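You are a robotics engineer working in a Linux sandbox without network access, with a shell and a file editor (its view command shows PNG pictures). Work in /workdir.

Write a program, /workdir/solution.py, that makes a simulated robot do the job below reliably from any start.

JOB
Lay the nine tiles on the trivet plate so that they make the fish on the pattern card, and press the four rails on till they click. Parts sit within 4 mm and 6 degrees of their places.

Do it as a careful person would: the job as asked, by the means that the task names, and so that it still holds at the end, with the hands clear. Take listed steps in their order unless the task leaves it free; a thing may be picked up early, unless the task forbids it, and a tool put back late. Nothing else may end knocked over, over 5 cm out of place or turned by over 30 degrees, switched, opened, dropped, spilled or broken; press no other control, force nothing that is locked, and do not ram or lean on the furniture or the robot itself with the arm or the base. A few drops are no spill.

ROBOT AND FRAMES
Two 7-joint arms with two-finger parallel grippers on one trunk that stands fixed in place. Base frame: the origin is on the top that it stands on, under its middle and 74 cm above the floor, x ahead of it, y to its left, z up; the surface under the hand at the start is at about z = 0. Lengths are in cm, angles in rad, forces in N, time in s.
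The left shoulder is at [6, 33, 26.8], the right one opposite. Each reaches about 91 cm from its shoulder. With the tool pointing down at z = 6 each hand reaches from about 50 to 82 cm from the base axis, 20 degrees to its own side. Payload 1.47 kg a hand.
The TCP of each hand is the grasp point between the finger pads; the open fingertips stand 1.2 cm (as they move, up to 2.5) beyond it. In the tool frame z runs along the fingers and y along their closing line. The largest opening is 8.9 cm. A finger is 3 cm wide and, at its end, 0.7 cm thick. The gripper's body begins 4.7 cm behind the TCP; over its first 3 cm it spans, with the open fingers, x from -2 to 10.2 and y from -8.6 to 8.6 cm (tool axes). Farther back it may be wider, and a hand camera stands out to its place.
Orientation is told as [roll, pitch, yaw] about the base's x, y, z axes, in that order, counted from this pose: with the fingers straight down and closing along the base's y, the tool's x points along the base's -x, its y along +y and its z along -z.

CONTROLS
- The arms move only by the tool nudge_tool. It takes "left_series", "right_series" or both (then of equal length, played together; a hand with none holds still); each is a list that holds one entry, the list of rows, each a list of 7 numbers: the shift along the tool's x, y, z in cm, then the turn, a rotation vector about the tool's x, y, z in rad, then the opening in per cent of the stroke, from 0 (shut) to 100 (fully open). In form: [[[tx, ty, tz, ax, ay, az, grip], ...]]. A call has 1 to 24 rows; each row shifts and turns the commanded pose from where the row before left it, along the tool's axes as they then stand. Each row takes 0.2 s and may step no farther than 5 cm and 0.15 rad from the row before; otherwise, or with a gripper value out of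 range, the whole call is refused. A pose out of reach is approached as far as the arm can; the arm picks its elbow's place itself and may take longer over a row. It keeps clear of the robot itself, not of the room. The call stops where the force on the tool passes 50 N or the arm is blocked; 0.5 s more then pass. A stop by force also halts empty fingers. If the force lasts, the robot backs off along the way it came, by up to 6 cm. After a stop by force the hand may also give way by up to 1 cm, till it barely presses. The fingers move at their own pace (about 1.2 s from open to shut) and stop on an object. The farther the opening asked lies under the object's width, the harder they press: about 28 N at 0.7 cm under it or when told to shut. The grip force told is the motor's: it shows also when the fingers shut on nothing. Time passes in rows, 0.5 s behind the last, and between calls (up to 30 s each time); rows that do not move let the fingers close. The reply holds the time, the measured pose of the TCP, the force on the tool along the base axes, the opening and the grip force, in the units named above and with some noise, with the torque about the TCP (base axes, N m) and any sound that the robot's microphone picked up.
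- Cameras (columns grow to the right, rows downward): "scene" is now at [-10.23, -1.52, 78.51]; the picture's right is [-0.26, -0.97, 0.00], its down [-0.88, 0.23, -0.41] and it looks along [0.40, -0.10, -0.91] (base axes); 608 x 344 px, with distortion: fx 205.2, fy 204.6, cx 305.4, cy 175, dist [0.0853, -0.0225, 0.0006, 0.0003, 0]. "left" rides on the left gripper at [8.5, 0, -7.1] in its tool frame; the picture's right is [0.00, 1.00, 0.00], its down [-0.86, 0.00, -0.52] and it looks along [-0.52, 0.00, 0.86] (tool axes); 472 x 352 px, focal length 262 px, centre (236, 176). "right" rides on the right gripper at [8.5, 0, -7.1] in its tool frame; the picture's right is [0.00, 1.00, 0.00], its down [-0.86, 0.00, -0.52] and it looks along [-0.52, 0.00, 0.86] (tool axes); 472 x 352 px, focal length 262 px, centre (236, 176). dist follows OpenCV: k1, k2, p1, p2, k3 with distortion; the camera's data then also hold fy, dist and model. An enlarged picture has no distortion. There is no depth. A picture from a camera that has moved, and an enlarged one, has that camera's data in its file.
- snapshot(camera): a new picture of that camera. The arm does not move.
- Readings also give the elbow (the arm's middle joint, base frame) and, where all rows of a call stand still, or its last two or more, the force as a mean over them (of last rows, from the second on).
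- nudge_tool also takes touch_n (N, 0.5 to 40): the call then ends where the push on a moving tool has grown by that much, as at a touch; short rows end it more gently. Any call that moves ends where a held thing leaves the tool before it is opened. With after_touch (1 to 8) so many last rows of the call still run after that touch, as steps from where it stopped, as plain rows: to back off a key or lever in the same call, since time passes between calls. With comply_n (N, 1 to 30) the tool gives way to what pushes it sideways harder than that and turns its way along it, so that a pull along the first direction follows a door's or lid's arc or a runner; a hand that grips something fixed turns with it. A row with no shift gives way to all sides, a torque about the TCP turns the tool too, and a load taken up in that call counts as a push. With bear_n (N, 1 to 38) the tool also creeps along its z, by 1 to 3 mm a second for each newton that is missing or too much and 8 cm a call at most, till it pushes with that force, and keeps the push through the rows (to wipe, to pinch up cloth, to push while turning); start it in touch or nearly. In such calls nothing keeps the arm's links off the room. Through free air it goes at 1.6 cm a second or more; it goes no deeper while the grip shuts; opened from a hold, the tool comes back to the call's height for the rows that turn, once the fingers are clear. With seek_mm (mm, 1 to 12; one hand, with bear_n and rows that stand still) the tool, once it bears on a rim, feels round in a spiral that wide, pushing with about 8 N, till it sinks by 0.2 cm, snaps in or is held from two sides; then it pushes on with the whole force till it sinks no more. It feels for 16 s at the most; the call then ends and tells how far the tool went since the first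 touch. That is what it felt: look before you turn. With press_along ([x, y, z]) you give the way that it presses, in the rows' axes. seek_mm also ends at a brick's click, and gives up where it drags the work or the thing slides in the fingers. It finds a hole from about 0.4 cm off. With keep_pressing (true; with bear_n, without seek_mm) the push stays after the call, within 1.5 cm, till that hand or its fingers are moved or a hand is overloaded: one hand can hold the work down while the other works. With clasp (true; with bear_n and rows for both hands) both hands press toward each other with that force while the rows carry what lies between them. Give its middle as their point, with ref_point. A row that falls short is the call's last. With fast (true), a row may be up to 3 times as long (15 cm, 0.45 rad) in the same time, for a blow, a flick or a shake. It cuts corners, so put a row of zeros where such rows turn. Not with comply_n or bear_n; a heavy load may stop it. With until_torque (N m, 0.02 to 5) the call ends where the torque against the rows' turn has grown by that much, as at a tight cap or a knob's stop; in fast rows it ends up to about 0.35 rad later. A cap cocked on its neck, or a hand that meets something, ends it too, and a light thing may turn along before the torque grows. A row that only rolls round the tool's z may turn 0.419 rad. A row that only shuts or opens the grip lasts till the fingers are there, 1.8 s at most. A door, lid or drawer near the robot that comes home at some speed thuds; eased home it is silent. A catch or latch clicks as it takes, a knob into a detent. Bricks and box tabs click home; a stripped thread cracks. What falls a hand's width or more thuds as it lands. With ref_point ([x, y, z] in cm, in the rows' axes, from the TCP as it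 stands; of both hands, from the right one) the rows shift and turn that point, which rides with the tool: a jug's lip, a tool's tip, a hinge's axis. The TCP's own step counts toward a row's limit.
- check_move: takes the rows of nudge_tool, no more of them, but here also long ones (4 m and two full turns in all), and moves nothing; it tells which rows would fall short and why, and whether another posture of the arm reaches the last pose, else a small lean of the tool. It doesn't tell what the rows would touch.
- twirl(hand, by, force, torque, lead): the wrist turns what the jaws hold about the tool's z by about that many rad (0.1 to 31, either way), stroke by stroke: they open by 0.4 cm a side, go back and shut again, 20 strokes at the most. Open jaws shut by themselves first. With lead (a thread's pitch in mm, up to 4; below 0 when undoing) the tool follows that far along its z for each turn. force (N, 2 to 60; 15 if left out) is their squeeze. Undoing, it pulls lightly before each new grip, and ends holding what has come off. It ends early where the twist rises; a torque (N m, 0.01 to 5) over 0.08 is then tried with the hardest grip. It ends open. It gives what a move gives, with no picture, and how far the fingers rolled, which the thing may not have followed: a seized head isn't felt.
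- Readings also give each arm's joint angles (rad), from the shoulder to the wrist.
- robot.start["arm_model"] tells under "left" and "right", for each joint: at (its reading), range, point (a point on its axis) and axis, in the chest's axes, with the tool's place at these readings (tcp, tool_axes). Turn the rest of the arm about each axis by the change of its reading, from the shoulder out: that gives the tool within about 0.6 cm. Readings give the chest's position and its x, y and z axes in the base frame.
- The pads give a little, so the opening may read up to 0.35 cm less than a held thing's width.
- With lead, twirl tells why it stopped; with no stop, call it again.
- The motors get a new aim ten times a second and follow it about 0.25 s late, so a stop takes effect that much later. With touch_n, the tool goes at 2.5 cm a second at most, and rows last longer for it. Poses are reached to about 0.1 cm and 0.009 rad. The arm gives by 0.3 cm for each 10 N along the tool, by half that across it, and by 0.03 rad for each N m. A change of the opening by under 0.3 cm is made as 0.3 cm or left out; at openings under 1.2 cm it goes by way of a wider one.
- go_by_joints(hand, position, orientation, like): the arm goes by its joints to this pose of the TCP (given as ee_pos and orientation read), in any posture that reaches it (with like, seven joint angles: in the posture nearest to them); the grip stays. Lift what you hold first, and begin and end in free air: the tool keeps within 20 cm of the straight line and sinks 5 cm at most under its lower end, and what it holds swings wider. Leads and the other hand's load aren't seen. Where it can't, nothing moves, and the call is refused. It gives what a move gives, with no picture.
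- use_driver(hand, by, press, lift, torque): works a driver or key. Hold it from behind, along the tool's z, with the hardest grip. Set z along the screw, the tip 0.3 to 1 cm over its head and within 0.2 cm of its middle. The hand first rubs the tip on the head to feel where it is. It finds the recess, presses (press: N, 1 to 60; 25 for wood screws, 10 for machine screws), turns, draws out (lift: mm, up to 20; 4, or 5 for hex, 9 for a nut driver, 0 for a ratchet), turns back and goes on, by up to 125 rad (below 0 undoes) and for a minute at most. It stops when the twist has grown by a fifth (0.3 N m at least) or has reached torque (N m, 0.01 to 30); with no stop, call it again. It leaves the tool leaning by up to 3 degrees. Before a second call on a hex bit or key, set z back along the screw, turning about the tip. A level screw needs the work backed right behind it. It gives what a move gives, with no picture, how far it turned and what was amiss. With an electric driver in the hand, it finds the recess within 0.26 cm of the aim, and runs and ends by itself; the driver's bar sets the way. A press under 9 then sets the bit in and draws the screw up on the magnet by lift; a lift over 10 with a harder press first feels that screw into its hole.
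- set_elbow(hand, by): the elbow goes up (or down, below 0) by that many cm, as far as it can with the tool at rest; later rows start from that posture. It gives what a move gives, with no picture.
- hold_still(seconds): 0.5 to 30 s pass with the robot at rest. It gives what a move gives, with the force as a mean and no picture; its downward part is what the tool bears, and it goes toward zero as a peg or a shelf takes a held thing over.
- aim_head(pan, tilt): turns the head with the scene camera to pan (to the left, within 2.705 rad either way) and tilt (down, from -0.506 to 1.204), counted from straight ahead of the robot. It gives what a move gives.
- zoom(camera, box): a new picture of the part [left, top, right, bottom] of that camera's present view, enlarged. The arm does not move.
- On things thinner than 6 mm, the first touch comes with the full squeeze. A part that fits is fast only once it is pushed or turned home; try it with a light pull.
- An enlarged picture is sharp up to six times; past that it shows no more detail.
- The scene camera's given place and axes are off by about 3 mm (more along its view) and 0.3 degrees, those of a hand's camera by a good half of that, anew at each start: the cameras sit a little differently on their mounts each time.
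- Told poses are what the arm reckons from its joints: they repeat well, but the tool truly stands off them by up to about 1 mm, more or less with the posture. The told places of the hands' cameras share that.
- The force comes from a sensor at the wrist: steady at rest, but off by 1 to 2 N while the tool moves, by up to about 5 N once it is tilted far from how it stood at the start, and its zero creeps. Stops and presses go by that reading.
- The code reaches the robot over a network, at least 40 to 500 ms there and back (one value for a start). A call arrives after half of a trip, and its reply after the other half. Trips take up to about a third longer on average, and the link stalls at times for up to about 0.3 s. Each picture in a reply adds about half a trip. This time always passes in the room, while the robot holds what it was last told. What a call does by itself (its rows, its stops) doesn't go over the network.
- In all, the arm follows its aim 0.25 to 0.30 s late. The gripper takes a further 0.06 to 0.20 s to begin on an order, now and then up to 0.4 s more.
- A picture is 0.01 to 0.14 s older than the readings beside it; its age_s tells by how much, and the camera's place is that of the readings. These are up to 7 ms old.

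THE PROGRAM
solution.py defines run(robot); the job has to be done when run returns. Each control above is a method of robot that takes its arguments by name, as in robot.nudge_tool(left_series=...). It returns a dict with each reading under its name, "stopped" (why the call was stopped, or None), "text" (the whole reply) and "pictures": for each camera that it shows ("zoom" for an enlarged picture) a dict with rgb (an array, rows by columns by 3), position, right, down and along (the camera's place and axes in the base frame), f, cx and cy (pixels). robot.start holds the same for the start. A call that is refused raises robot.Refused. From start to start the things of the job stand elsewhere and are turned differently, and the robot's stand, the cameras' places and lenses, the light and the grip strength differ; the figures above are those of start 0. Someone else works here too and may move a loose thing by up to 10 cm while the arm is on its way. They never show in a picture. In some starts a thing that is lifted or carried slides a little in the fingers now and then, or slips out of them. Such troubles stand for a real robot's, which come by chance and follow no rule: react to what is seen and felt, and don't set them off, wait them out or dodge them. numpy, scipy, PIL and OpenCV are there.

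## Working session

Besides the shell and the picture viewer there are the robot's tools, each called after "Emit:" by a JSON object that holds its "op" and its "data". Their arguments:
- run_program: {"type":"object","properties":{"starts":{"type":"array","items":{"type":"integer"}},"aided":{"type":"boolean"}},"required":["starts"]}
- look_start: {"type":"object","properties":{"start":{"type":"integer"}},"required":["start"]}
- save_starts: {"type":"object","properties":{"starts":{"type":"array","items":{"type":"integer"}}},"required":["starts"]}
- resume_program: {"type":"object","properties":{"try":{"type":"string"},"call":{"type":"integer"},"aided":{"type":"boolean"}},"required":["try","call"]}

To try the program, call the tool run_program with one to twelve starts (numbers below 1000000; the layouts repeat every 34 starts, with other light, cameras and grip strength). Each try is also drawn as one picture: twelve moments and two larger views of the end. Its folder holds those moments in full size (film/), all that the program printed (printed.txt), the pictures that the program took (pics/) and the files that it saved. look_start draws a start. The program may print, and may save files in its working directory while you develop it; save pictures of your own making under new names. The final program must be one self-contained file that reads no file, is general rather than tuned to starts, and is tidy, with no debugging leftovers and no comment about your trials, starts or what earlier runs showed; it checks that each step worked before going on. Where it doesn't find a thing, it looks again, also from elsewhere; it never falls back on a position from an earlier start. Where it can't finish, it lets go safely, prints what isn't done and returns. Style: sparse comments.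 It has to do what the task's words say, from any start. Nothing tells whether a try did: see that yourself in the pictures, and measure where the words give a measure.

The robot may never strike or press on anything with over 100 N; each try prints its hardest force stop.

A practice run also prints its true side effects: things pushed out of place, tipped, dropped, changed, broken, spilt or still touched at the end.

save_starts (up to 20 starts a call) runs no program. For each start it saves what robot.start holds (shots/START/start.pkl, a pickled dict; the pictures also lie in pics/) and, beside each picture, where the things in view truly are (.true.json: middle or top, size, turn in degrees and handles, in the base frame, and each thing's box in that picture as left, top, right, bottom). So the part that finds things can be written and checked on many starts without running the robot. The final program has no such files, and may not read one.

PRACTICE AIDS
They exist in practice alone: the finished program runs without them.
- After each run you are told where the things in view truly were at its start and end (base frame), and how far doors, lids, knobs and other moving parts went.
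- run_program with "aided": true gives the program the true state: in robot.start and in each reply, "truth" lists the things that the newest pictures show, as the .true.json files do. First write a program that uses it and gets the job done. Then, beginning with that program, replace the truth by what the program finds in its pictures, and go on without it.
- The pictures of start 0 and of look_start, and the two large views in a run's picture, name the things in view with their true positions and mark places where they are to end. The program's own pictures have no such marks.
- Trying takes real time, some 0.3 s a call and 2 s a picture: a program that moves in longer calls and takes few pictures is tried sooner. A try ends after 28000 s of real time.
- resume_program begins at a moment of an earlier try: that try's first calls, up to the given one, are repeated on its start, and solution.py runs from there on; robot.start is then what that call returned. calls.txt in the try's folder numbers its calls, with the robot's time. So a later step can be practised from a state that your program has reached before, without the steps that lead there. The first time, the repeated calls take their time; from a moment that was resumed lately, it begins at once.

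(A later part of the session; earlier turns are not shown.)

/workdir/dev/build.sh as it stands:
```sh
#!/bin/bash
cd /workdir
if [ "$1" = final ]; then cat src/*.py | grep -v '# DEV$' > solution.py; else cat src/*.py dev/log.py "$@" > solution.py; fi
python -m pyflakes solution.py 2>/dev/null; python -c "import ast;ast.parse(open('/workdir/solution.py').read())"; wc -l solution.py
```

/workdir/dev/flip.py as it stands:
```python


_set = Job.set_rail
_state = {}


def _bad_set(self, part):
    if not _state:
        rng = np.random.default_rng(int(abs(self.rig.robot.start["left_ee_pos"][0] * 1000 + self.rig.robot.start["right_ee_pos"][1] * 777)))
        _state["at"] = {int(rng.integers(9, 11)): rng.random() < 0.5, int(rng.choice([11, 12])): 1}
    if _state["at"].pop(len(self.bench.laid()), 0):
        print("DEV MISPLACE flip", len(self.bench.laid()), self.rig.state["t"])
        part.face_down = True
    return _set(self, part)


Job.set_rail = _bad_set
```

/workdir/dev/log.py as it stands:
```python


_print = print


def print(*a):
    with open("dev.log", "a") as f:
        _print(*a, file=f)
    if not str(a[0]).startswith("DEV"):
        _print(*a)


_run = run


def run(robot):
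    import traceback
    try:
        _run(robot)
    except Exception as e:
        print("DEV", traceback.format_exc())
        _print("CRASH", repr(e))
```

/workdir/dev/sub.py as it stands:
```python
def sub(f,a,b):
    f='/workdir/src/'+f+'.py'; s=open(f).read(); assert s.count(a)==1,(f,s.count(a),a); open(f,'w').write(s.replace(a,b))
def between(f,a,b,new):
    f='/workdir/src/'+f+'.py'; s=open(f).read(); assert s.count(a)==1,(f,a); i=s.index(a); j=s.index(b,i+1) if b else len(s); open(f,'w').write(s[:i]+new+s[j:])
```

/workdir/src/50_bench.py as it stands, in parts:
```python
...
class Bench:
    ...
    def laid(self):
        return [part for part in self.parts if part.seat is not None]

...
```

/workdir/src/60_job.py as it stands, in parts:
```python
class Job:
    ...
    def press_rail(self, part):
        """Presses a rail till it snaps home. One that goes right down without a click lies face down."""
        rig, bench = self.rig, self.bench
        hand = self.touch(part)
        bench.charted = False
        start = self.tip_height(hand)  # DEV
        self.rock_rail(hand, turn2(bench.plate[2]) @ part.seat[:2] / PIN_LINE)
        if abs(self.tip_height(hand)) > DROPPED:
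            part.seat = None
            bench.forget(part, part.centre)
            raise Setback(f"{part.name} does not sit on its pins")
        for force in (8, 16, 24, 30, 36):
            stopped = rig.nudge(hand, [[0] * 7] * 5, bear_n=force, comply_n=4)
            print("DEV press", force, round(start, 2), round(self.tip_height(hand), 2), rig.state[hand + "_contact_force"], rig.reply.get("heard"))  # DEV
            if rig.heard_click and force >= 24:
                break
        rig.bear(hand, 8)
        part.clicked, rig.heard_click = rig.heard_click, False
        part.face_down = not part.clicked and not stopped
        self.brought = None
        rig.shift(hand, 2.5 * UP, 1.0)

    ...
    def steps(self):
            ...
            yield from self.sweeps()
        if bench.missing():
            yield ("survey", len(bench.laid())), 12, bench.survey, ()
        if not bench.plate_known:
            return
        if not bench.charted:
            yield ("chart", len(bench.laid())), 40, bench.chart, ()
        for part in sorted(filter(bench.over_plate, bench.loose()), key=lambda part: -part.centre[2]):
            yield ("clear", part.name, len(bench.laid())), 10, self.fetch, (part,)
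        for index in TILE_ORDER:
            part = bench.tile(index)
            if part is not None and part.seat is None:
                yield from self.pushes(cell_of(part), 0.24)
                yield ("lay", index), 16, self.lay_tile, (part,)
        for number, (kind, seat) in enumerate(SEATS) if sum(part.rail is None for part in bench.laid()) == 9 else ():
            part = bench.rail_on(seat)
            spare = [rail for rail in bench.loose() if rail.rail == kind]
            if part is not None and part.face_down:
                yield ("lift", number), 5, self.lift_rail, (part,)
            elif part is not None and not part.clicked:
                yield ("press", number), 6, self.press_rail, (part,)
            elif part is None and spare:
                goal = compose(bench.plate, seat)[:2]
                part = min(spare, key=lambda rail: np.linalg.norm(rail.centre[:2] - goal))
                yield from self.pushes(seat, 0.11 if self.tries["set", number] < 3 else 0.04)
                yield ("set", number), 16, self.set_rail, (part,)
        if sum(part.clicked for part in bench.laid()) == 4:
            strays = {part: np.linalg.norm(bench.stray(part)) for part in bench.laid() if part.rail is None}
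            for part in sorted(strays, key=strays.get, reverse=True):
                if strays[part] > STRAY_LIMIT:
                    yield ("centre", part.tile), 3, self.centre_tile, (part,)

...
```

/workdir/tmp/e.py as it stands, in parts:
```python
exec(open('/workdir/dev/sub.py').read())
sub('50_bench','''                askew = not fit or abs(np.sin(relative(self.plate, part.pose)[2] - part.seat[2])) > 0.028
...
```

```bash
cd /workdir; python - <<'E'
exec(open('dev/sub.py').read())
sub('60_job', "for force in (8, 16, 24, 30, 36):", "for force in (8, 16, 24, 30, 30):")
sub('60_job', 'len(bench.laid())), 10, self.fetch', 'len(bench.laid())), 24, self.fetch')
sub('60_job', 'yield ("set", number), 16,', 'yield ("set", number), 30,')
sub('60_job', 'yield ("lift", number), 5,', 'yield ("lift", number), 6,')
sub('60_job', 'yield ("press", number), 6,', 'yield ("press", number), 9,')
E
dev/build.sh dev/flip.py; grep -l "DEV STOPPED" runs/060_start*/dev.log; grep -c "no room to push" runs/060_start*/printed.txt runs/05[56]_start*/printed.txt | grep -v ":0"
```

```text
2336 solution.py
runs/060_start130/dev.log
runs/060_start135/dev.log
runs/060_start138/dev.log
runs/060_start144/dev.log
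runs/060_start145/dev.log
runs/060_start133/printed.txt:12
runs/055_start134/printed.txt:6
```

```bash
cd /workdir; cat src/50_bench.py
```

```text
LAY_PITCH, STRAY_LIMIT = 5.04, 0.25
ON_PINS, DROPPED = 0.88, 0.4
TILE_ORDER = (4, 1, 3, 5, 7, 0, 2, 6, 8)
SEATS = [(0, np.array([-PIN_LINE, 0, np.pi / 2])), (0, np.array([PIN_LINE, 0, np.pi / 2])),
         (1, np.array([0, PIN_LINE, 0])), (1, np.array([0, -PIN_LINE, 0]))]
LOOKOUTS = [(8, 12), (8, -12), (20, -52), (0, -60), (45, -30), (35, 0), (45, 30), (20, 52), (0, 60), (55, 55), (70, 30),
            (70, -30), (55, -55)]
RAIL_TOPS = (THICKNESS, 1.9, 2.6, 3.3, 4.0)


def box_corners(centre, axes, low, high):
    return centre + np.array(list(itertools.product(*zip(low, high)))) @ axes.T


def cell_of(part):
    return np.r_[LAY_PITCH * CELLS[part.tile], 0]


class Bench:
    """Knows where the things lie, and looks for them."""

    def __init__(self, rig):
        self.rig, self.room = rig, rig.room
        self.parts, self.plate, self.plate_known = [], None, False
        self.finder, self.planner = None, Planner(rig.room)
        self.working = set(HANDS)
        self.calibrated = set()
        self.table = [np.zeros(2)] + [arm.base for arm in self.room.arms.values()]
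        self.leads = []
        self.charted = True
        self.match = 0  # DEV

    def lift_hands(self):
        rows = {}
        for hand in HANDS:
            p, R = self.rig.pose(hand)
            rows[hand + "_series"] = [[[*map(float, R.T @ UP * max(46 - p[2], 0) / 10), 0, 0, 0, 100]] * 10]
        self.rig.call("nudge_tool", **rows)

    def read_card(self):
        rig = self.rig
        if self.room.card is None:
            self.lift_hands()
        for pan in (0, 0.5, -0.5):
            rig.aim(pan, 0.85)
            sighting = find_card(rig.zoom(box_corners(np.zeros(3), turn3(pan), (40, -40, 0), (80, 40, 25))))
            if sighting is None:
                continue
            self.room.place_card(sighting[0])
            self.use(None)
            middle = card_point(sighting[0], 0, 0) - rig.head["position"]
            rig.aim(np.arctan2(middle[1], middle[0]), np.arctan2(-middle[2], np.linalg.norm(middle[:2])))
            view = rig.zoom(card_point(sighting[0], *(12 * SQUARE).T))
            sighting = find_card(view)
            pattern = sighting and read_pattern(view, sighting[1])
            if pattern is not None:
                self.room.place_card(sighting[0])
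                self.finder = TileFinder(pattern)
                self.table += list(placed(sighting[0], np.array([(s * CARD_HALF, CARD_FOOT, 0) for s in (-1, 1)]))[:, :2])
                return
        raise Setback("the pattern card was not made out")

    def rise(self, hand):
        p, R = self.rig.pose(hand)
        if p[2] < 8:
            self.rig.glide(hand, [(np.r_[p[:2], 9], R)])

    def use(self, hand):
        """Sends every arm but this one to rest."""
        for other in sorted(self.working - {hand}, key=lambda h: -self.rig.pose(h)[0][2]):
            self.rise(other)
            self.rig.travel(other, self.room.rest[other])
            self.working.discard(other)
            print("DEV REST", other, self.room.joints[other].round(2)) if np.abs(self.room.joints[other] - self.room.rest[other]).max() > 0.3 else 0  # DEV
        if hand:
            self.working.add(hand)
            self.rise(hand)

    def reach(self, poses, margin, opening, hands=HANDS, drop=0.0):
        """Brings a hand to one of the poses, the one at work if that is about as easy. Gives that hand, or None."""
        options = []
        for hand in hands:
            cost, q = self.rig.best_posture(hand, poses, margin, opening, drop)
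            options.append((cost + 2.5 * (hand not in self.working) + (hand not in self.calibrated), hand, q))
        cost, hand, q = min(options, default=(np.inf, None, None))
        if cost < np.inf:
            self.use(hand)
            self.rig.set_opening(hand, opening)
            self.rig.travel(hand, q)
            return hand

    def tile(self, index):
        return next((part for part in self.parts if part.tile == index), None)

    def rail_on(self, seat):
        return next((part for part in self.laid() if np.allclose(part.seat[:2], seat[:2])), None)

    def laid(self):
        return [part for part in self.parts if part.seat is not None]

    def loose(self):
        return [part for part in self.parts if part.seat is None]

    def missing(self):
        return len(self.parts) < 13 or not self.plate_known

    def over_plate(self, part):
        return self.plate_distance(placed(part.pose, part.rim())).min() < 0

    def alone(self, part):
        return self.distance(placed(part.pose, part.rim()) + 0.5 * UP, part).min() > 0.3

    def seats(self, part):
        """Where a loose part is to go, in the plate's frame; a rail that is to be turned over keeps away from the tab."""
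        if part.rail is None:
            return [cell_of(part)]
        empty = [seat for kind, seat in SEATS if kind == part.rail and self.rail_on(seat) is None]
        seat = empty[-1] if part.face_down else empty[0]
        return [seat, seat + [0, 0, np.pi]]

    def forget(self, part, lead):
        self.parts.remove(part)
        self.leads.append(np.array(lead[:2]))

    def plate_distance(self, points):
        local = (points - at_height(self.plate[:2], 0)) @ turn3(self.plate[2])
        plate = box_distance(np.abs(local) - [PLATE_HALF, PLATE_HALF, PLATE_TOP])
        tab = box_distance(np.abs(local - [0, PLATE_HALF, 0]) - [2.1, 3.6, PLATE_TOP])
        pins = box_distance(np.abs(local[:, None] - at_height(PINS, 0)) - [0.3, 0.3, LAID_TOP]).min(1)
        return np.minimum.reduce([plate, tab, pins])

    def distance(self, points, but=None):
        """Distance to the plate, its pins and the parts."""
        return np.minimum.reduce([self.plate_distance(points)] + [part.distance(points) for part in self.parts if part is not but])

    def off_table(self, places):
        """How far places lie outside the stretch of table that things were seen standing on."""
        hull = ConvexHull(np.vstack([self.table, placed(self.plate, at_height(PLATE_HALF * SQUARE, 0))[:, :2]])).equations
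        return (places[..., :2] @ hull[:, :2].T + hull[:, 2]).max(-1)

    def move_plate(self, pose):
        for part in self.laid():
            part.lay(compose(pose, relative(self.plate, part.pose)), part.centre[2])
        self.plate = pose

    def lose_plate(self):
        self.plate_known = False
        self.leads.append(self.plate[:2])
        raise Setback("the plate is not where it was seen")

    def enter(self, part):
        if self.room.card_distance(part.centre) > 0:
            print("DEV found", part.name, part.centre.round(1), np.degrees(part.axes[2, :2]).round(0), "ON EDGE" * part.on_edge) if self.calibrated else 0  # DEV
            self.parts.append(part)
            self.table.append(part.centre[:2])
            if self.plate_known and self.adopt(part):
                self.charted = False

    def adopt(self, part):
        """Counts a part as laid if it lies at its place or near enough to be slid there."""
        pose = relative(self.plate, part.pose)
        if part.rail is None:
            off = pose - cell_of(part)
            if np.abs(off[:2]).max() < 1.2 and abs(off[2]) < 0.3 and part.lies_on(PLATE_TOP):
                part.seat = cell_of(part)
        elif not part.on_edge and part.centre[2] < LAID_TOP + DROPPED and part.axes[2, 2] > np.cos(0.075):
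            for kind, seat in SEATS:
                if (kind == part.rail and np.linalg.norm(pose[:2] - seat[:2]) < 0.6 and abs(np.sin(pose[2] - seat[2])) < 0.05
                        and self.rail_on(seat) is None):
                    part.seat = seat
        if part.seat is not None:
            part.lay(part.pose, LAID_TOP)
        return part.seat is not None

    def strange_rails(self, view, kind, tops, but=None):
        """Rails of a kind in a view that are not among the known ones."""
        known = [part for part in self.parts if part.rail is not None and part is not but]

        def strange(centre, axes):
            pixel = view.project(centre)
            return not any(abs(axes[:, 0] @ part.axes[:, 0]) > 0.98 and (np.abs(
                (view.on_level(pixel, part.centre[2]) - part.centre) @ part.axes[:, :2]) < (2.5, 1.3)).all() for part in known)

        for top in tops:
            found = [Part(centre, axes, rail=seen) for seen, centre, axes in find_rails(view, top) if strange(centre, axes)]
            known += found
            if any(part.rail == kind for part in found):
                return [part for part in found if part.rail == kind]
        standing = find_rails_on_edge(view, kind) if view.tool and view.position[2] < 35 else []
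        return [Part(centre, axes, rail=kind, on_edge=True) for centre, axes in standing if strange(centre, axes)]

    def find_tile(self, view, index, place, reach):
        """A tile near a place, as (centre, axes), or None; lying flat on the table or the plate wins a near tie."""
        known = self.tile(index)
        hints = [(known.centre + rise * UP, known.axes) for rise in (0, 0.8)] if known else []
        found = self.finder.search(view, index, place, reach, hints)
        if found is None:
            return None
        centre, axes, match = found
        fits = [(centre, axes, match - 0.015 if centre[2] > THICKNESS else 0)]
        for top in (THICKNESS, LAID_TOP):
            flat = Part(view.on_level(view.project(centre), top), turn3(flat_pose(centre, axes)[2]), tile=index)
            if top == THICKNESS:
                possible = not self.plate_known or self.plate_distance(placed(flat.pose, flat.rim())).min() > -0.45
            else:
                possible = self.plate_known and self.plate_distance(flat.centre[None] * [1, 1, 0])[0] < 1
            if possible:
                fits.append(self.finder.fit(view, index, flat.centre, flat.axes, LEVEL))
        return max(fits, key=lambda fit: fit[2])[:2]

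    def locate_plate(self, view):
        """Finds the plate by a tile that lies on it, or else by its outline."""
        sighting = None
        for part in [part for part in self.laid() if part.rail is None][:3]:
            found = None if sighting else self.finder.search(view, part.tile, part.centre[:2], 12)
            if found:
                spot, axes = view.on_level(view.project(found[0]), LAID_TOP), turn3(flat_pose(*found[:2])[2])
                fit = self.fit(view, part, spot, axes, LEVEL)
                sighting = fit and (compose(flat_pose(*fit), relative(part.pose, self.plate)), True)
        sighting = sighting or find_plate(view)
        if sighting and self.room.card_distance(np.r_[sighting[0][:2], 0]) > 0:
            self.move_plate(sighting[0])
            self.plate_known, self.charted = sighting[1], not self.laid()

    def note(self, view, lead=None):
        """Enters the missing things that a view shows; near a lead it looks harder."""
        if not self.plate_known:
            self.locate_plate(view)
        if any(self.tile(index) is None for index in range(9)):
            for index, centre, axes, _ in self.finder.all(view):
                if self.tile(index) is None:
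                    part = Part(centre, axes, tile=index)
                    if self.plate_known and not self.alone(part):
                        part.centre, part.axes = self.find_tile(view, index, centre[:2], 3) or (centre, axes)
                    self.enter(part)
        for index in range(9) if lead is not None else ():
            found = self.tile(index) is None and self.find_tile(view, index, lead, 12)
            if found:
                self.enter(Part(*found, tile=index))
        for kind in (0, 1):
            wanted = 2 - sum(part.rail == kind for part in self.parts)
            for part in self.strange_rails(view, kind, RAIL_TOPS if view.tool else RAIL_TOPS[:1])[:wanted] if wanted else []:
                self.enter(part)

    def peer(self, place, height):
        """A hand camera's view down on a place, or None."""
        options = []
        for hand, lean in itertools.product(HANDS, (0, 10)):
            base = self.room.arms[hand].base
            azimuth = np.arctan2(*(place - base)[::-1])
            eye = base + unit(azimuth) * np.clip(np.linalg.norm(place - base) + lean, 26, 66)
            turned = tool_axes(azimuth + np.arange(4) * np.pi / 2, CAMERA_TILT)
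            cost = np.linalg.norm(eye - place) + 0.05 * np.linalg.norm(place - base) - 4 * (hand in self.working)
            options.append((cost, hand, [(np.r_[eye, height] - R @ CAMERA_AT, R) for R in turned]))
        for _, hand, poses in sorted(options, key=lambda option: option[0]):
            with contextlib.suppress(Setback):
                if self.reach(poses, 3.0, STROKE, [hand]):
                    return self.rig.look(hand)

    def peer_round(self, places, height, close=False):
        for place in places:
            place = np.array(place[:2], float)
            view = self.missing() and self.peer(place, height)
            if view:
                self.note(view, place if close else None)

    def survey(self):
        """Looks where things went missing, then from the head, then all round, till everything is known."""
        self.peer_round(self.leads[-3:], 30, True)
        if self.missing():
            self.use(None)
            self.rig.aim(0, 1.15)
        for x, y in itertools.product((42, 8, 70), (0, -40, 40)):
            if self.missing():
                self.note(self.rig.zoom(box_corners(np.array([x, y, 0]), np.eye(3), (-27, -27, 0), (27, 27, 0))))
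        print("DEV head survey", len(self.parts), self.plate_known, "lacks", [i + 1 for i in range(9) if not self.tile(i)], [p.rail for p in self.parts if p.rail is not None])  # DEV
        if self.plate is not None and not self.plate_known:
            self.peer_round([self.plate], 36)
        self.peer_round([lead + 7 * unit(a) for lead in self.leads[-2:] for a in (0, 2.1, 4.2)], 25, True)
        self.peer_round(LOOKOUTS, 42)
        if not self.missing():
            self.leads = []

    def view_plate(self, quarters, hands):
        """A hand with its view of the whole plate, turned by any of so many quarter turns; or None."""
        yaws = self.plate[2] + np.array(quarters) * np.pi / 2
        for height in (17, 23):
            hand = self.reach([(np.r_[self.plate[:2] - 3 * unit(a), height], tool_axes(a)) for a in yaws], 2.5, STROKE, hands)
            if hand:
                return self.rig.look(hand)

    def calibrate(self, hand):
        """Finds how the hand's camera sits, from views of the plate with the hand turned all ways."""
        views, poses = [], []
        for quarter in range(4):
            view = self.view_plate([quarter], [hand])
            pose = view and fit_plate(view, self.plate, 1.3)[0]
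            if view and shows_plate(view, pose):
                views.append(view)
                poses.append(pose)
                self.move_plate(pose)
        if views:
            self.rig.mount[hand], pose = fit_mount(views, poses)
            self.move_plate(pose)
        elif not self.laid():
            self.lose_plate()
        self.calibrated.add(hand)
        print("DEV mount", hand, len(views), self.rig.mount[hand].round(4), self.plate.round(3))  # DEV

    def fit(self, view, part, centre, axes, free, least=0.82):
        """Fits a part; gives its centre and axes, or None."""
        if part.rail is None:
            fits = [self.finder.fit(view, part.tile, centre, axes, free, (blur, 0.0)) for blur in (0.2, 0.1)]
            centre, axes, match = max(fits, key=lambda fit: fit[2])
        else:
            fitter = fit_rail_on_edge if part.on_edge else fit_rail
            centre, axes, match = fitter(view, part.rail, centre, axes, [k for k in free if k != 3])
        self.match = round(match, 2)  # DEV
        return (centre, axes) if match > (least if part.rail is None else 0.45) else None

    def ground(self, view, part):
        """A rail on edge shows its height poorly: takes the lowest place along the line of sight where it can stand."""
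        pixel = view.project(part.centre)
        foot = np.linspace(-1, 1, 41)[:, None] * part.half[0] * part.axes[:, 0] - RAIL_WIDTH * part.axes[:, 2]
        for top in np.arange(RAIL_WIDTH, 5, 0.1):
            part.centre = view.on_level(pixel, top)
            if min(self.distance(part.centre + foot, part).min(), (part.centre + foot)[:, 2].min()) > -0.15:
                return

    def measure_rail(self, view, part, centre, axes):
        """Fits a rail from a guess, level where it lies flat on the table or the plate. Tells whether it is there."""
        fit = self.fit(view, part, centre, axes, ANYHOW)
        if not fit:
            return False
        part.centre, part.axes = fit
        if part.on_edge:
            self.ground(view, part)
        for level in (0, PLATE_TOP):
            if part.lies_on(level) or self.alone(part) and part.centre[2] < part.thickness + 1:
                top = level + part.thickness
                part.lay(flat_pose(view.on_level(view.project(part.centre), top), part.axes), top)
                part.centre, part.axes = self.fit(view, part, part.centre, part.axes, LEVEL) or (part.centre, part.axes)
                break
        return True

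    def refind(self, view, part):
        """Measures a part anew; forgets it if it isn't there."""
        if part.rail is None:
            found = (self.find_tile(view, part.tile, part.centre[:2], 1.5) or self.find_tile(view, part.tile, part.centre[:2], 11)
                     or self.fit(view, part, part.centre, part.axes, LEVEL, 0.75))
            if found:
                part.centre, part.axes = found
                return True
        else:
            others = self.strange_rails(view, part.rail, RAIL_TOPS, part)
            unmoved = Part(part.centre, part.axes, rail=part.rail, on_edge=part.on_edge)
            for other in sorted(others, key=lambda o: np.linalg.norm(o.centre - part.centre)) + [unmoved]:
                part.on_edge = other.on_edge
                end_for_end = turn3(np.pi * (other.axes[:, 0] @ part.axes[:, 0] < 0))
                if self.measure_rail(view, part, other.centre, other.axes @ end_for_end):
                    return True
        self.forget(part, part.centre)
        return False

    def sight_plate(self, view, whole):
        """Measures the plate by its edges and by the parts that lie on it; the edges lead if the view holds it whole."""
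        fits = [(part, self.fit(view, part, part.centre, part.axes, LEVEL)) for part in self.laid()]
        fits = [(part, *fit) for part, fit in fits if fit]
        marks, pixels = np.zeros((0, 3)), np.zeros((0, 2))
        for part, centre, axes in fits:
            spots = at_height(1.8 * SQUARE if part.rail is None else [(s * RAIL_HOLES[part.rail], 0) for s in (-1, 1)], 0)
            spots = spots[view.sees(centre + spots @ axes.T)]
            marks = np.vstack([marks, placed(relative(self.plate, part.pose), spots) + LAID_TOP * UP])
            pixels = np.vstack([pixels, view.project(centre + spots @ axes.T)])
        pose, support = fit_plate(view, self.plate)
        if support.min() < (25 if whole else 10) or not whole and len(fits) > 1:
            if not fits and count_pins(view, self.plate) < 2:
                self.lose_plate()
            shifts = [centre[:2] - part.centre[:2] for part, centre, _ in fits] or [np.zeros(2)]
            pose = self.plate + np.r_[np.median(shifts, axis=0), 0]
        z = view.position[2]  # DEV
        pose = register(view, pose, marks, pixels, *((1.0, 0.5) if whole else (0.25, 0.1)))
        print("DEV plate", (relative(self.plate, pose) * [10, 10, 57.3]).round(1), support, len(marks), round(view.position[2] - z, 2))  # DEV
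        self.move_plate(pose)

    def chart(self):
        """Measures where the laid parts lie on the plate; those that are off their places count as loose again."""
        view = self.view_plate(range(4), self.calibrated) or self.view_plate(range(4), HANDS)
        if view is None:
            raise Setback("there is no room to look at the plate")
        self.sight_plate(view, True)
        for part in self.laid():
            if part.rail is None:
                measure = all(other.distance(part.centre - UP) > 3.5 for other in self.loose() if self.over_plate(other))
            else:
                fit = self.fit(view, part, part.centre, part.axes, LEVEL)
                part.centre, part.axes = fit or (part.centre, part.axes)
                measure = not part.clicked and shows_bare(view, self.plate, part.seat)
                print("DEV BARE", part.name, part.seat) if measure else 0  # DEV
            if measure:
                part.seat = None
                if self.refind(view, part):
                    self.adopt(part)
        self.charted = True
        print("DEV strays", *[f"{p.tile}:{(10 * self.stray(p) @ turn2(self.plate[2])).round(1)}" for p in self.laid() if p.rail is None]) if len(self.laid()) == 13 else 0  # DEV
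        print("DEV chart", *[f"{p.tile}:{(wrap((relative(self.plate, p.pose) - p.seat) * [1, 1, 2]) * [10, 10, 28.6]).round(1)}" for p in self.laid()])  # DEV

    def stray(self, tile):
        """How far a laid tile lies from the middle of its ninth of the frame, along the base's axes."""
        rails = [part.centre[:2] for part in self.laid() if part.rail is not None]
        middle = np.mean(rails, axis=0) if len(rails) == 4 else self.plate[:2]
        return tile.centre[:2] - middle - turn2(self.plate[2]) @ (PITCH * CELLS[tile.tile])

    def excess(self, tile, outward):
        """How far a laid tile stands out of its cell on one side."""
        corners = placed(relative(self.plate, tile.pose), at_height(TILE_SIDE / 2 * SQUARE, 0))[:, :2]
        return ((corners - tile.seat[:2]) @ outward).max() - TILE_SIDE / 2

    def beside(self, seat):
        """The laid tiles that border on the seat of a tile or rail, as (excess, tile, direction), the worst first."""
        found = []
        for tile in (part for part in self.laid() if part.rail is None):
            if np.abs(seat[:2]).max() == PIN_LINE:
                outward = seat[:2] / PIN_LINE
                borders = tile.seat[:2] @ outward > 0
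            else:
                outward = np.round((seat[:2] - tile.seat[:2]) / LAY_PITCH)
                borders = np.abs(outward).sum() == 1
            if borders:
                found.append((self.excess(tile, outward), tile, outward))
        return sorted(found, key=lambda entry: -entry[0])
```

Emit:
{"op": "run_program", "data": {"starts": [130,135,138,144,145,126,136,128,131,139]}}

```text
start 130: the program ran to its end; ended at 1319 s after 738 calls; force stops 0; side effects: none; picture: runs/061_start130/film.png
truly, at the start (base frame, cm): trivet plate middle [31.7, -15.5, 1.0], turned -90.0 degrees; sgraffito tile middle [18.8, -38.5, 0.6], turned -112.0 degrees; sgraffito tile middle [26.6, 6.0, 0.6], turned -55.0 degrees; sgraffito tile middle [27.4, 16.5, 0.6], turned -94.0 degrees; sgraffito tile middle [29.1, -40.5, 0.6], turned -61.0 degrees; sgraffito tile middle [12.7, -11.9, 0.6], turned 3.0 degrees; sgraffito tile middle [27.1, -30.0, 0.6], turned -179.0 degrees; sgraffito tile middle [16.1, 5.8, 0.6], turned 151.0 degrees; sgraffito tile middle [41.4, 5.2, 0.6], turned 108.0 degrees; long rail middle [52.1, 13.5, 0.6], turned 4.0 degrees; short rail middle [37.8, 30.5, 0.6], turned 134.0 degrees; long rail middle [35.9, -40.7, 0.6], turned -87.0 degrees; short rail middle [48.4, -48.7, 0.6], turned 155.0 degrees; pattern card middle [57.2, -15.3, 13.3], turned -93.0 degrees
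truly, at the end (base frame, cm): trivet plate middle [31.6, -15.5, 1.0], turned -90.0 degrees; sgraffito tile middle [34.8, -10.4, 1.5], turned -90.0 degrees; sgraffito tile middle [34.8, -15.4, 1.5], turned -90.0 degrees; sgraffito tile middle [34.7, -20.4, 1.5], turned -90.0 degrees; sgraffito tile middle [29.8, -10.4, 1.5], turned -90.0 degrees; sgraffito tile middle [29.8, -15.4, 1.5], turned -90.0 degrees; sgraffito tile middle [29.7, -20.4, 1.5], turned -90.0 degrees; sgraffito tile middle [24.8, -10.4, 1.5], turned -90.0 degrees; sgraffito tile middle [24.8, -15.4, 1.5], turned -90.0 degrees; sgraffito tile middle [24.7, -20.5, 1.5], turned -90.0 degrees; long rail middle [21.1, -15.4, 1.5], turned -90.0 degrees; short rail middle [29.9, -6.7, 1.5], turned 90.0 degrees; long rail middle [38.6, -15.5, 1.5], turned 90.0 degrees; short rail middle [29.8, -24.2, 1.5], turned -90.0 degrees
Setback: a long rail is not where it was seen.
The fish is laid and the four rails are pressed on.

start 135: the program ran to its end; ended at 1223 s after 701 calls; force stops 1, the hardest at 50 N; side effects: none; picture: runs/061_start135/film.png
truly, at the start (base frame, cm): trivet plate middle [41.6, -10.9, 1.0], turned -44.0 degrees; sgraffito tile middle [45.7, -44.6, 0.6], turned 145.0 degrees; sgraffito tile middle [58.0, -20.4, 0.6], turned -48.0 degrees; sgraffito tile middle [12.5, -18.1, 0.6], turned -77.0 degrees; sgraffito tile middle [53.4, -33.7, 0.6], turned 119.0 degrees; sgraffito tile middle [20.5, -31.2, 0.6], turned 166.0 degrees; sgraffito tile middle [25.2, -22.0, 0.6], turned -49.0 degrees; sgraffito tile middle [34.3, -28.4, 0.6], turned 27.0 degrees; sgraffito tile middle [4.1, 13.0, 0.6], turned -119.0 degrees; sgraffito tile middle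 [24.1, -0.3, 0.6], turned -86.0 degrees; long rail middle [3.1, -14.5, 0.6], turned 59.0 degrees; short rail middle [15.6, 7.4, 0.6], turned -8.0 degrees; long rail middle [65.9, -43.0, 0.6], turned 128.0 degrees; short rail middle [37.9, -39.4, 0.6], turned 117.0 degrees; pattern card middle [68.2, -4.2, 13.3], turned -46.0 degrees
truly, at the end (base frame, cm): trivet plate middle [41.6, -10.9, 1.0], turned -44.0 degrees; sgraffito tile middle [40.2, -5.1, 1.5], turned -44.0 degrees; sgraffito tile middle [43.8, -8.5, 1.5], turned -44.0 degrees; sgraffito tile middle [47.5, -12.0, 1.5], turned -44.0 degrees; sgraffito tile middle [36.7, -8.7, 1.5], turned -44.0 degrees; sgraffito tile middle [40.4, -12.1, 1.5], turned -44.0 degrees; sgraffito tile middle [44.0, -15.6, 1.5], turned -44.0 degrees; sgraffito tile middle [33.4, -12.4, 1.5], turned -44.0 degrees; sgraffito tile middle [37.0, -15.9, 1.5], turned -43.0 degrees; sgraffito tile middle [40.6, -19.4, 1.5], turned -43.0 degrees; long rail middle [34.3, -18.5, 1.5], turned -44.0 degrees; short rail middle [34.0, -6.2, 1.5], turned -44.0 degrees; long rail middle [46.4, -5.9, 1.5], turned 136.0 degrees; short rail middle [46.7, -18.2, 1.5], turned 136.0 degrees
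Setback: the fingers did not get down round tile 5.
The fish is laid and the four rails are pressed on.

start 138: the program ran to its end; ended at 1166 s after 701 calls; force stops 0; side effects: none; picture: runs/061_start138/film.png
truly, at the start (base frame, cm): trivet plate middle [34.3, -20.4, 1.0], turned 91.0 degrees; sgraffito tile middle [32.8, -39.2, 0.6], turned -143.0 degrees; sgraffito tile middle [36.0, -3.1, 0.6], turned 29.0 degrees; sgraffito tile middle [25.6, -2.4, 0.6], turned 90.0 degrees; sgraffito tile middle [47.3, -37.6, 0.6], turned -109.0 degrees; sgraffito tile middle [47.6, 1.6, 0.6], turned -90.0 degrees; sgraffito tile middle [39.0, -47.1, 0.6], turned -87.0 degrees; sgraffito tile middle [14.7, -15.3, 0.6], turned 91.0 degrees; sgraffito tile middle [27.7, 10.7, 0.6], turned -84.0 degrees; sgraffito tile middle [17.7, 5.6, 0.6], turned -165.0 degrees; long rail middle [41.2, 21.8, 0.6], turned 52.0 degrees; short rail middle [49.8, -12.1, 0.6], turned 1.0 degrees; short rail middle [57.2, -50.5, 0.6], turned -125.0 degrees; pattern card middle [64.4, -19.3, 13.3], turned -93.0 degrees
truly, at the end (base frame, cm): trivet plate middle [34.3, -20.4, 1.0], turned 91.0 degrees; sgraffito tile middle [31.2, -25.5, 1.5], turned 91.0 degrees; sgraffito tile middle [31.0, -20.5, 1.5], turned 91.0 degrees; sgraffito tile middle [30.9, -15.5, 1.5], turned 91.0 degrees; sgraffito tile middle [36.2, -25.4, 1.5], turned 91.0 degrees; sgraffito tile middle [36.0, -20.3, 1.5], turned 91.0 degrees; sgraffito tile middle [35.9, -15.3, 1.5], turned 91.0 degrees; sgraffito tile middle [41.2, -25.3, 1.5], turned 91.0 degrees; sgraffito tile middle [41.1, -20.3, 1.5], turned 91.0 degrees; sgraffito tile middle [40.9, -15.3, 1.5], turned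 91.0 degrees; long rail middle [44.9, -20.2, 1.5], turned 91.0 degrees; short rail middle [36.3, -29.1, 1.5], turned 91.0 degrees; long rail middle [27.4, -20.5, 1.5], turned 91.0 degrees; short rail middle [36.0, -11.6, 1.5], turned 91.0 degrees
Setback: tile 6 is not in the fingers.
The fish is laid and the four rails are pressed on.

start 144: the program ran to its end; ended at 997 s after 574 calls; force stops 0; side effects: none; picture: runs/061_start144/film.png
truly, at the start (base frame, cm): trivet plate middle [33.4, -11.8, 1.0], turned -37.0 degrees; sgraffito tile middle [51.6, -28.6, 0.6], turned -144.0 degrees; sgraffito tile middle [24.0, -31.9, 0.6], turned -151.0 degrees; sgraffito tile middle [17.8, -24.0, 0.6], turned -62.0 degrees; sgraffito tile middle [14.5, -4.9, 0.6], turned -99.0 degrees; sgraffito tile middle [45.2, -23.9, 0.6], turned 173.0 degrees; sgraffito tile middle [36.6, -45.0, 0.6], turned -113.0 degrees; sgraffito tile middle [-1.8, -9.8, 0.6], turned 44.0 degrees; sgraffito tile middle [14.0, 17.7, 0.6], turned 91.0 degrees; long rail middle [24.8, 7.6, 0.6], turned 38.0 degrees; short rail middle [26.5, 24.8, 0.6], turned -179.0 degrees; long rail middle [55.4, -22.0, 0.6], turned -39.0 degrees; short rail middle [54.7, -8.9, 0.6], turned -135.0 degrees; pattern card middle [54.1, 10.2, 13.3], turned -47.0 degrees
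truly, at the end (base frame, cm): trivet plate middle [33.4, -11.8, 1.0], turned -37.0 degrees; sgraffito tile middle [31.3, -6.2, 1.5], turned -37.0 degrees; sgraffito tile middle [35.3, -9.2, 1.5], turned -37.0 degrees; sgraffito tile middle [39.4, -12.2, 1.5], turned -38.0 degrees; sgraffito tile middle [28.3, -10.1, 1.5], turned -37.0 degrees; sgraffito tile middle [32.3, -13.2, 1.5], turned -37.0 degrees; sgraffito tile middle [36.3, -16.2, 1.5], turned -37.0 degrees; sgraffito tile middle [25.3, -14.2, 1.5], turned -37.0 degrees; sgraffito tile middle [29.3, -17.2, 1.5], turned -37.0 degrees; sgraffito tile middle [33.3, -20.3, 1.5], turned -37.0 degrees; long rail middle [26.9, -20.2, 1.5], turned -38.0 degrees; short rail middle [39.2, -18.5, 1.5], turned 143.0 degrees; long rail middle [37.6, -6.2, 1.5], turned -37.0 degrees; short rail middle [25.3, -7.9, 1.5], turned 143.0 degrees
Setback: tile 4 is not in the fingers.
The fish is laid and the four rails are pressed on.

start 145: the program ran to its end; ended at 2621 s after 1633 calls; force stops 0; side effects: none; picture: runs/061_start145/film.png
truly, at the start (base frame, cm): trivet plate middle [41.5, -15.1, 1.0], turned -53.0 degrees; sgraffito tile middle [42.4, -51.8, 0.6], turned 33.0 degrees; sgraffito tile middle [11.0, -4.9, 0.6], turned 177.0 degrees; sgraffito tile middle [25.1, -5.9, 0.6], turned -62.0 degrees; sgraffito tile middle [54.5, -40.9, 0.6], turned 174.0 degrees; sgraffito tile middle [21.4, -20.0, 0.6], turned -48.0 degrees; sgraffito tile middle [59.6, -21.5, 0.6], turned 11.0 degrees; sgraffito tile middle [33.5, -38.5, 0.6], turned -12.0 degrees; sgraffito tile middle [9.5, 7.6, 0.6], turned 112.0 degrees; sgraffito tile middle [22.7, -34.9, 0.6], turned 117.0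 degrees; long rail middle [23.5, 7.4, 0.6], turned -46.0 degrees; short rail middle [27.6, 12.4, 0.6], turned -124.0 degrees; long rail middle [49.0, -34.7, 0.6], turned -126.0 degrees; short rail middle [63.7, -38.5, 0.6], turned 37.0 degrees; pattern card middle [63.1, -2.5, 13.3], turned -44.0 degrees
truly, at the end (base frame, cm): trivet plate middle [41.5, -15.0, 1.0], turned -53.0 degrees; sgraffito tile middle [41.1, -8.9, 1.5], turned -53.0 degrees; sgraffito tile middle [44.0, -13.1, 1.5], turned -53.0 degrees; sgraffito tile middle [47.1, -17.0, 1.5], turned -53.0 degrees; sgraffito tile middle [37.1, -11.9, 1.5], turned -53.0 degrees; sgraffito tile middle [40.1, -16.1, 1.5], turned -53.0 degrees; sgraffito tile middle [43.1, -20.1, 1.5], turned -53.0 degrees; sgraffito tile middle [33.1, -14.9, 1.5], turned -53.0 degrees; sgraffito tile middle [36.0, -19.0, 1.5], turned -53.0 degrees; sgraffito tile middle [39.0, -23.1, 1.5], turned -53.0 degrees; long rail middle [42.1, -38.1, 0.6], turned -10.0 degrees; short rail middle [34.8, -9.1, 1.5], turned -53.0 degrees; long rail middle [47.1, -10.9, 1.5], turned 127.0 degrees; short rail middle [45.3, -23.1, 1.5], turned -53.0 degrees
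Setback: tile 5 is not in the fingers.
Setback: tile 2 does not sit well in the fingers.
Setback: tile 8 is not in the fingers.
Setback: tile 8 is not where it was seen.
Setback: tile 3 is not in the fingers.
Setback: a short rail is not in the fingers.
Setback: no way was found to bring tile 1 to its place.
Setback: a long rail does not go onto its pins.
Setback: a long rail does not go onto its pins.
Setback: a long rail does not go onto its pins.
Setback: a long rail does not go onto its pins.
Setback: a long rail does not go onto its pins.
Setback: a long rail does not go onto its pins.
Setback: a long rail does not go onto its pins.
Setback: a long rail does not go onto its pins.
Setback: a long rail does not go onto its pins.
Setback: a long rail does not go onto its pins.
Setback: a long rail does not go onto its pins.
Setback: a long rail does not go onto its pins.
Setback: a long rail does not go onto its pins.
Setback: a long rail does not go onto its pins.
Setback: a long rail does not go onto its pins.
Setback: a long rail does not go onto its pins.
Setback: a long rail does not go onto its pins.
Setback: a long rail is not in the fingers.
Setback: a long rail does not go onto its pins.
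Setback: a long rail does not go onto its pins.
Setback: a long rail does not go onto its pins.
Setback: a long rail does not go onto its pins.
Setback: a long rail does not go onto its pins.
Not done: tile 1 lies off its place; tile 2 lies off its place; tile 3 lies off its place; tile 4 lies off its place; tile 5 lies off its place; tile 6 lies off its place; tile 7 lies off its place; tile 8 lies off its place; tile 9 lies off its place; 1 of the rails are not pressed on.

start 126: the program ran to its end; ended at 928 s after 517 calls; force stops 1, the hardest at 50 N; side effects: none; picture: runs/061_start126/film.png
truly, at the start (base frame, cm): trivet plate middle [42.5, -13.3, 1.0], turned 175.0 degrees; sgraffito tile middle [26.8, -34.2, 0.6], turned 5.0 degrees; sgraffito tile middle [23.4, -5.1, 0.6], turned -18.0 degrees; sgraffito tile middle [39.1, 31.2, 0.6], turned 104.0 degrees; sgraffito tile middle [25.7, -48.7, 0.6], turned -7.0 degrees; sgraffito tile middle [14.9, -11.0, 0.6], turned 88.0 degrees; sgraffito tile middle [34.3, 5.4, 0.6], turned 50.0 degrees; sgraffito tile middle [26.1, -20.3, 0.6], turned 179.0 degrees; sgraffito tile middle [27.9, 16.1, 0.6], turned 18.0 degrees; sgraffito tile middle [18.7, 15.3, 0.6], turned 105.0 degrees; long rail middle [43.6, 12.1, 0.6], turned -80.0 degrees; short rail middle [56.3, 18.0, 0.6], turned -81.0 degrees; long rail middle [39.3, -45.0, 0.6], turned -66.0 degrees; short rail middle [55.6, -38.4, 0.6], turned 155.0 degrees; pattern card middle [64.5, -7.9, 13.3], turned -90.0 degrees
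truly, at the end (base frame, cm): trivet plate middle [42.5, -13.3, 1.0], turned 175.0 degrees; sgraffito tile middle [47.1, -17.0, 1.5], turned 174.0 degrees; sgraffito tile middle [42.2, -16.4, 1.5], turned 175.0 degrees; sgraffito tile middle [37.1, -16.0, 1.5], turned 175.0 degrees; sgraffito tile middle [47.7, -12.1, 1.5], turned 174.0 degrees; sgraffito tile middle [42.7, -11.4, 1.5], turned 175.0 degrees; sgraffito tile middle [37.7, -11.0, 1.5], turned 175.0 degrees; sgraffito tile middle [48.1, -7.1, 1.5], turned 174.0 degrees; sgraffito tile middle [43.1, -6.5, 1.5], turned 175.0 degrees; sgraffito tile middle [38.1, -6.0, 1.5], turned 175.0 degrees; long rail middle [41.8, -20.2, 1.5], turned -5.0 degrees; short rail middle [33.9, -10.7, 1.5], turned -5.0 degrees; long rail middle [43.4, -2.8, 1.5], turned 175.0 degrees; short rail middle [51.4, -12.3, 1.5], turned 175.0 degrees
Setback: tile 5 is not in the fingers.
Setback: there is no room to take a long rail off again.
Setback: there is no room to take a long rail off again.
Setback: there is no room to take a long rail off again.
Setback: there is no room to take a long rail off again.
Setback: there is no room to take a long rail off again.
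Setback: there is no room to take a long rail off again.
Not done: 1 of the rails are not pressed on.

start 136: the program ran to its end; ended at 904 s after 520 calls; force stops 0; side effects: none; picture: runs/061_start136/film.png
truly, at the start (base frame, cm): trivet plate middle [30.7, -26.0, 1.0], turned 136.0 degrees; sgraffito tile middle [50.3, -41.4, 0.6], turned 135.0 degrees; sgraffito tile middle [-6.6, -6.4, 0.6], turned 109.0 degrees; sgraffito tile middle [6.1, -9.2, 0.6], turned 139.0 degrees; sgraffito tile middle [59.5, -47.5, 0.6], turned 56.0 degrees; sgraffito tile middle [12.9, -19.7, 0.6], turned -97.0 degrees; sgraffito tile middle [49.1, -14.2, 0.6], turned 87.0 degrees; sgraffito tile middle [54.2, -33.3, 0.6], turned 93.0 degrees; sgraffito tile middle [23.0, -8.1, 0.6], turned -120.0 degrees; sgraffito tile middle [37.8, -2.9, 0.6], turned -107.0 degrees; long rail middle [14.5, 19.2, 0.6], turned 3.0 degrees; short rail middle [27.0, 7.9, 0.6], turned 102.0 degrees; long rail middle [63.7, -33.0, 0.6], turned -46.0 degrees; short rail middle [72.9, -22.8, 0.6], turned 140.0 degrees; pattern card middle [60.0, 3.4, 13.3], turned -45.0 degrees
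truly, at the end (base frame, cm): trivet plate middle [30.7, -26.0, 1.0], turned 136.0 degrees; sgraffito tile middle [32.2, -31.7, 1.5], turned 136.0 degrees; sgraffito tile middle [28.4, -28.3, 1.5], turned 136.0 degrees; sgraffito tile middle [24.8, -24.8, 1.5], turned 136.0 degrees; sgraffito tile middle [35.6, -28.1, 1.5], turned 136.0 degrees; sgraffito tile middle [31.9, -24.7, 1.5], turned 136.0 degrees; sgraffito tile middle [28.3, -21.2, 1.5], turned 136.0 degrees; sgraffito tile middle [39.1, -24.5, 1.5], turned 136.0 degrees; sgraffito tile middle [35.4, -21.1, 1.5], turned 136.0 degrees; sgraffito tile middle [31.8, -17.6, 1.5], turned 136.0 degrees; long rail middle [38.0, -18.4, 1.5], turned -44.0 degrees; short rail middle [25.6, -18.6, 1.5], turned 136.0 degrees; long rail middle [25.8, -31.0, 1.5], turned -44.0 degrees; short rail middle [38.2, -30.7, 1.5], turned 136.0 degrees
Setback: tile 5 does not sit well in the fingers.
Setback: tile 5 is not in the fingers.
Setback: tile 7 is not in the fingers.
Setback: a short rail is not in the fingers.
Setback: a long rail is not in the fingers.
The fish is laid and the four rails are pressed on.

start 128: the program ran to its end; ended at 1089 s after 593 calls; force stops 0; side effects: none; picture: runs/061_start128/film.png
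truly, at the start (base frame, cm): trivet plate middle [34.0, -15.7, 1.0], turned -85.0 degrees; sgraffito tile middle [36.7, 7.7, 0.6], turned -113.0 degrees; sgraffito tile middle [17.2, 11.7, 0.6], turned -91.0 degrees; sgraffito tile middle [34.1, -49.8, 0.6], turned -129.0 degrees; sgraffito tile middle [16.8, -20.1, 0.6], turned 168.0 degrees; sgraffito tile middle [46.8, -36.0, 0.6], turned 55.0 degrees; sgraffito tile middle [8.5, -12.8, 0.6], turned -40.0 degrees; sgraffito tile middle [32.4, 17.4, 0.6], turned 46.0 degrees; long rail middle [42.8, 15.3, 0.6], turned -92.0 degrees; short rail middle [58.8, 15.5, 0.6], turned 5.0 degrees; long rail middle [45.7, -55.1, 0.6], turned 66.0 degrees; short rail middle [31.2, -37.0, 0.6], turned 43.0 degrees; pattern card middle [66.2, -15.6, 13.3], turned -91.0 degrees
truly, at the end (base frame, cm): trivet plate middle [34.0, -15.7, 1.0], turned -85.0 degrees; sgraffito tile middle [36.7, -10.5, 1.5], turned -85.0 degrees; sgraffito tile middle [37.1, -15.5, 1.5], turned -85.0 degrees; sgraffito tile middle [37.7, -20.5, 1.5], turned -85.0 degrees; sgraffito tile middle [31.7, -10.9, 1.5], turned -85.0 degrees; sgraffito tile middle [32.2, -15.9, 1.5], turned -85.0 degrees; sgraffito tile middle [32.7, -20.9, 1.5], turned -85.0 degrees; sgraffito tile middle [26.7, -11.4, 1.5], turned -85.0 degrees; sgraffito tile middle [27.2, -16.4, 1.5], turned -85.0 degrees; sgraffito tile middle [27.6, -21.4, 1.5], turned -84.0 degrees; long rail middle [40.9, -15.0, 1.5], turned -85.0 degrees; short rail middle [33.0, -24.6, 1.5], turned -85.0 degrees; long rail middle [23.5, -16.7, 1.5], turned -85.0 degrees; short rail middle [31.4, -7.1, 1.5], turned 95.0 degrees
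Setback: a short rail is not where it was seen.
The fish is laid and the four rails are pressed on.

start 131: the program ran to its end; ended at 1015 s after 550 calls; force stops 0; side effects: none; picture: runs/061_start131/film.png
truly, at the start (base frame, cm): trivet plate middle [39.7, -15.3, 1.0], turned 5.0 degrees; sgraffito tile middle [53.9, 2.1, 0.6], turned 80.0 degrees; sgraffito tile middle [39.5, 5.8, 0.6], turned -70.0 degrees; sgraffito tile middle [35.6, -52.0, 0.6], turned -68.0 degrees; sgraffito tile middle [12.7, -14.0, 0.6], turned 143.0 degrees; sgraffito tile middle [12.6, -23.7, 0.6], turned -95.0 degrees; sgraffito tile middle [26.9, -37.9, 0.6], turned 82.0 degrees; sgraffito tile middle [36.2, 15.1, 0.6], turned 113.0 degrees; sgraffito tile middle [13.0, 20.3, 0.6], turned -133.0 degrees; long rail middle [21.5, 4.2, 0.6], turned 16.0 degrees; short rail middle [51.7, 16.2, 0.6], turned -26.0 degrees; long rail middle [42.6, -52.7, 0.6], turned -93.0 degrees; short rail middle [48.5, -38.2, 0.6], turned 4.0 degrees; pattern card middle [62.6, -26.7, 13.3], turned -89.0 degrees
truly, at the end (base frame, cm): trivet plate middle [39.7, -15.3, 1.0], turned 5.0 degrees; sgraffito tile middle [34.3, -12.5, 1.5], turned 5.0 degrees; sgraffito tile middle [39.3, -12.2, 1.5], turned 5.0 degrees; sgraffito tile middle [44.3, -11.7, 1.5], turned 5.0 degrees; sgraffito tile middle [34.7, -17.5, 1.5], turned 4.0 degrees; sgraffito tile middle [39.8, -17.2, 1.5], turned 5.0 degrees; sgraffito tile middle [44.8, -16.7, 1.5], turned 5.0 degrees; sgraffito tile middle [35.2, -22.5, 1.5], turned 4.0 degrees; sgraffito tile middle [40.2, -22.1, 1.5], turned 5.0 degrees; sgraffito tile middle [45.2, -21.7, 1.5], turned 5.0 degrees; long rail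 middle [39.1, -8.3, 1.5], turned 5.0 degrees; short rail middle [51.7, -16.1, 0.6], turned -179.0 degrees; long rail middle [40.6, -25.8, 1.5], turned 5.0 degrees; short rail middle [31.1, -17.8, 1.5], turned 5.0 degrees
Setback: no way was found to bring a short rail to its place.
Setback: no way was found to bring a short rail to its place.
Setback: no way was found to bring a short rail to its place.
Setback: no way was found to bring a short rail to its place.
Setback: no way was found to bring a short rail to its place.
Setback: no way was found to bring a short rail to its place.
Setback: no way was found to bring a short rail to its place.
Setback: no way was found to bring a short rail to its place.
Setback: no way was found to bring a short rail to its place.
Setback: no way was found to bring a short rail to its place.
Setback: no way was found to bring a short rail to its place.
Setback: no way was found to bring a short rail to its place.
Setback: no way was found to bring a short rail to its place.
Setback: no way was found to bring a short rail to its place.
Setback: no way was found to bring a short rail to its place.
Setback: no way was found to bring a short rail to its place.
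Setback: no way was found to bring a short rail to its place.
Setback: no way was found to bring a short rail to its place.
Setback: no way was found to bring a short rail to its place.
Setback: no way was found to bring a short rail to its place.
Setback: no way was found to bring a short rail to its place.
Setback: no way was found to bring a short rail to its place.
Setback: no way was found to bring a short rail to its place.
Setback: no way was found to bring a short rail to its place.
Setback: no way was found to bring a short rail to its place.
Setback: no way was found to bring a short rail to its place.
Setback: no way was found to bring a short rail to its place.
Setback: no way was found to bring a short rail to its place.
Setback: no way was found to bring a short rail to its place.
Not done: 1 of the rails are not pressed on.

start 139: the program ran to its end; ended at 1518 s after 775 calls; force stops 0; side effects: none; picture: runs/061_start139/film.png
truly, at the start (base frame, cm): trivet plate middle [29.8, 26.6, 1.0], turned -92.0 degrees; sgraffito tile middle [22.1, -14.4, 0.6], turned 81.0 degrees; sgraffito tile middle [-0.5, 50.7, 0.6], turned -93.0 degrees; sgraffito tile middle [22.5, 0.6, 0.6], turned -69.0 degrees; sgraffito tile middle [24.7, 11.1, 0.6], turned 15.0 degrees; sgraffito tile middle [2.5, 12.7, 0.6], turned -31.0 degrees; sgraffito tile middle [29.0, 43.7, 0.6], turned 60.0 degrees; long rail middle [47.0, 43.0, 0.6], turned 87.0 degrees; short rail middle [39.1, 46.3, 0.6], turned 28.0 degrees; long rail middle [45.6, -12.6, 0.6], turned -14.0 degrees; short rail middle [42.1, 0.4, 0.6], turned 141.0 degrees; pattern card middle [60.4, 24.8, 13.3], turned -90.0 degrees
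truly, at the end (base frame, cm): trivet plate middle [29.8, 26.6, 1.0], turned -92.0 degrees; sgraffito tile middle [33.4, 31.4, 1.5], turned -92.0 degrees; sgraffito tile middle [33.2, 26.4, 1.5], turned -92.0 degrees; sgraffito tile middle [32.9, 21.4, 1.5], turned -92.0 degrees; sgraffito tile middle [28.4, 31.7, 1.5], turned -92.0 degrees; sgraffito tile middle [28.2, 26.6, 1.5], turned -92.0 degrees; sgraffito tile middle [27.9, 21.6, 1.5], turned -92.0 degrees; sgraffito tile middle [23.3, 32.0, 1.5], turned -93.0 degrees; sgraffito tile middle [22.9, 27.0, 1.5], turned -93.0 degrees; sgraffito tile middle [22.9, 21.9, 1.5], turned -92.0 degrees; long rail middle [36.8, 26.3, 1.5], turned 88.0 degrees; short rail middle [28.4, 35.4, 1.5], turned -92.0 degrees; long rail middle [19.3, 27.0, 1.5], turned -92.0 degrees; short rail middle [27.6, 17.9, 1.5], turned 88.0 degrees
Setback: no way was found to bring tile 9 to its place.
Setback: a long rail is not where it was seen.
Setback: the fingers did not get down round a long rail.
Setback: the fingers did not get down round a long rail.
Setback: the fingers did not get down round a long rail.
The fish is laid and the four rails are pressed on.
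```

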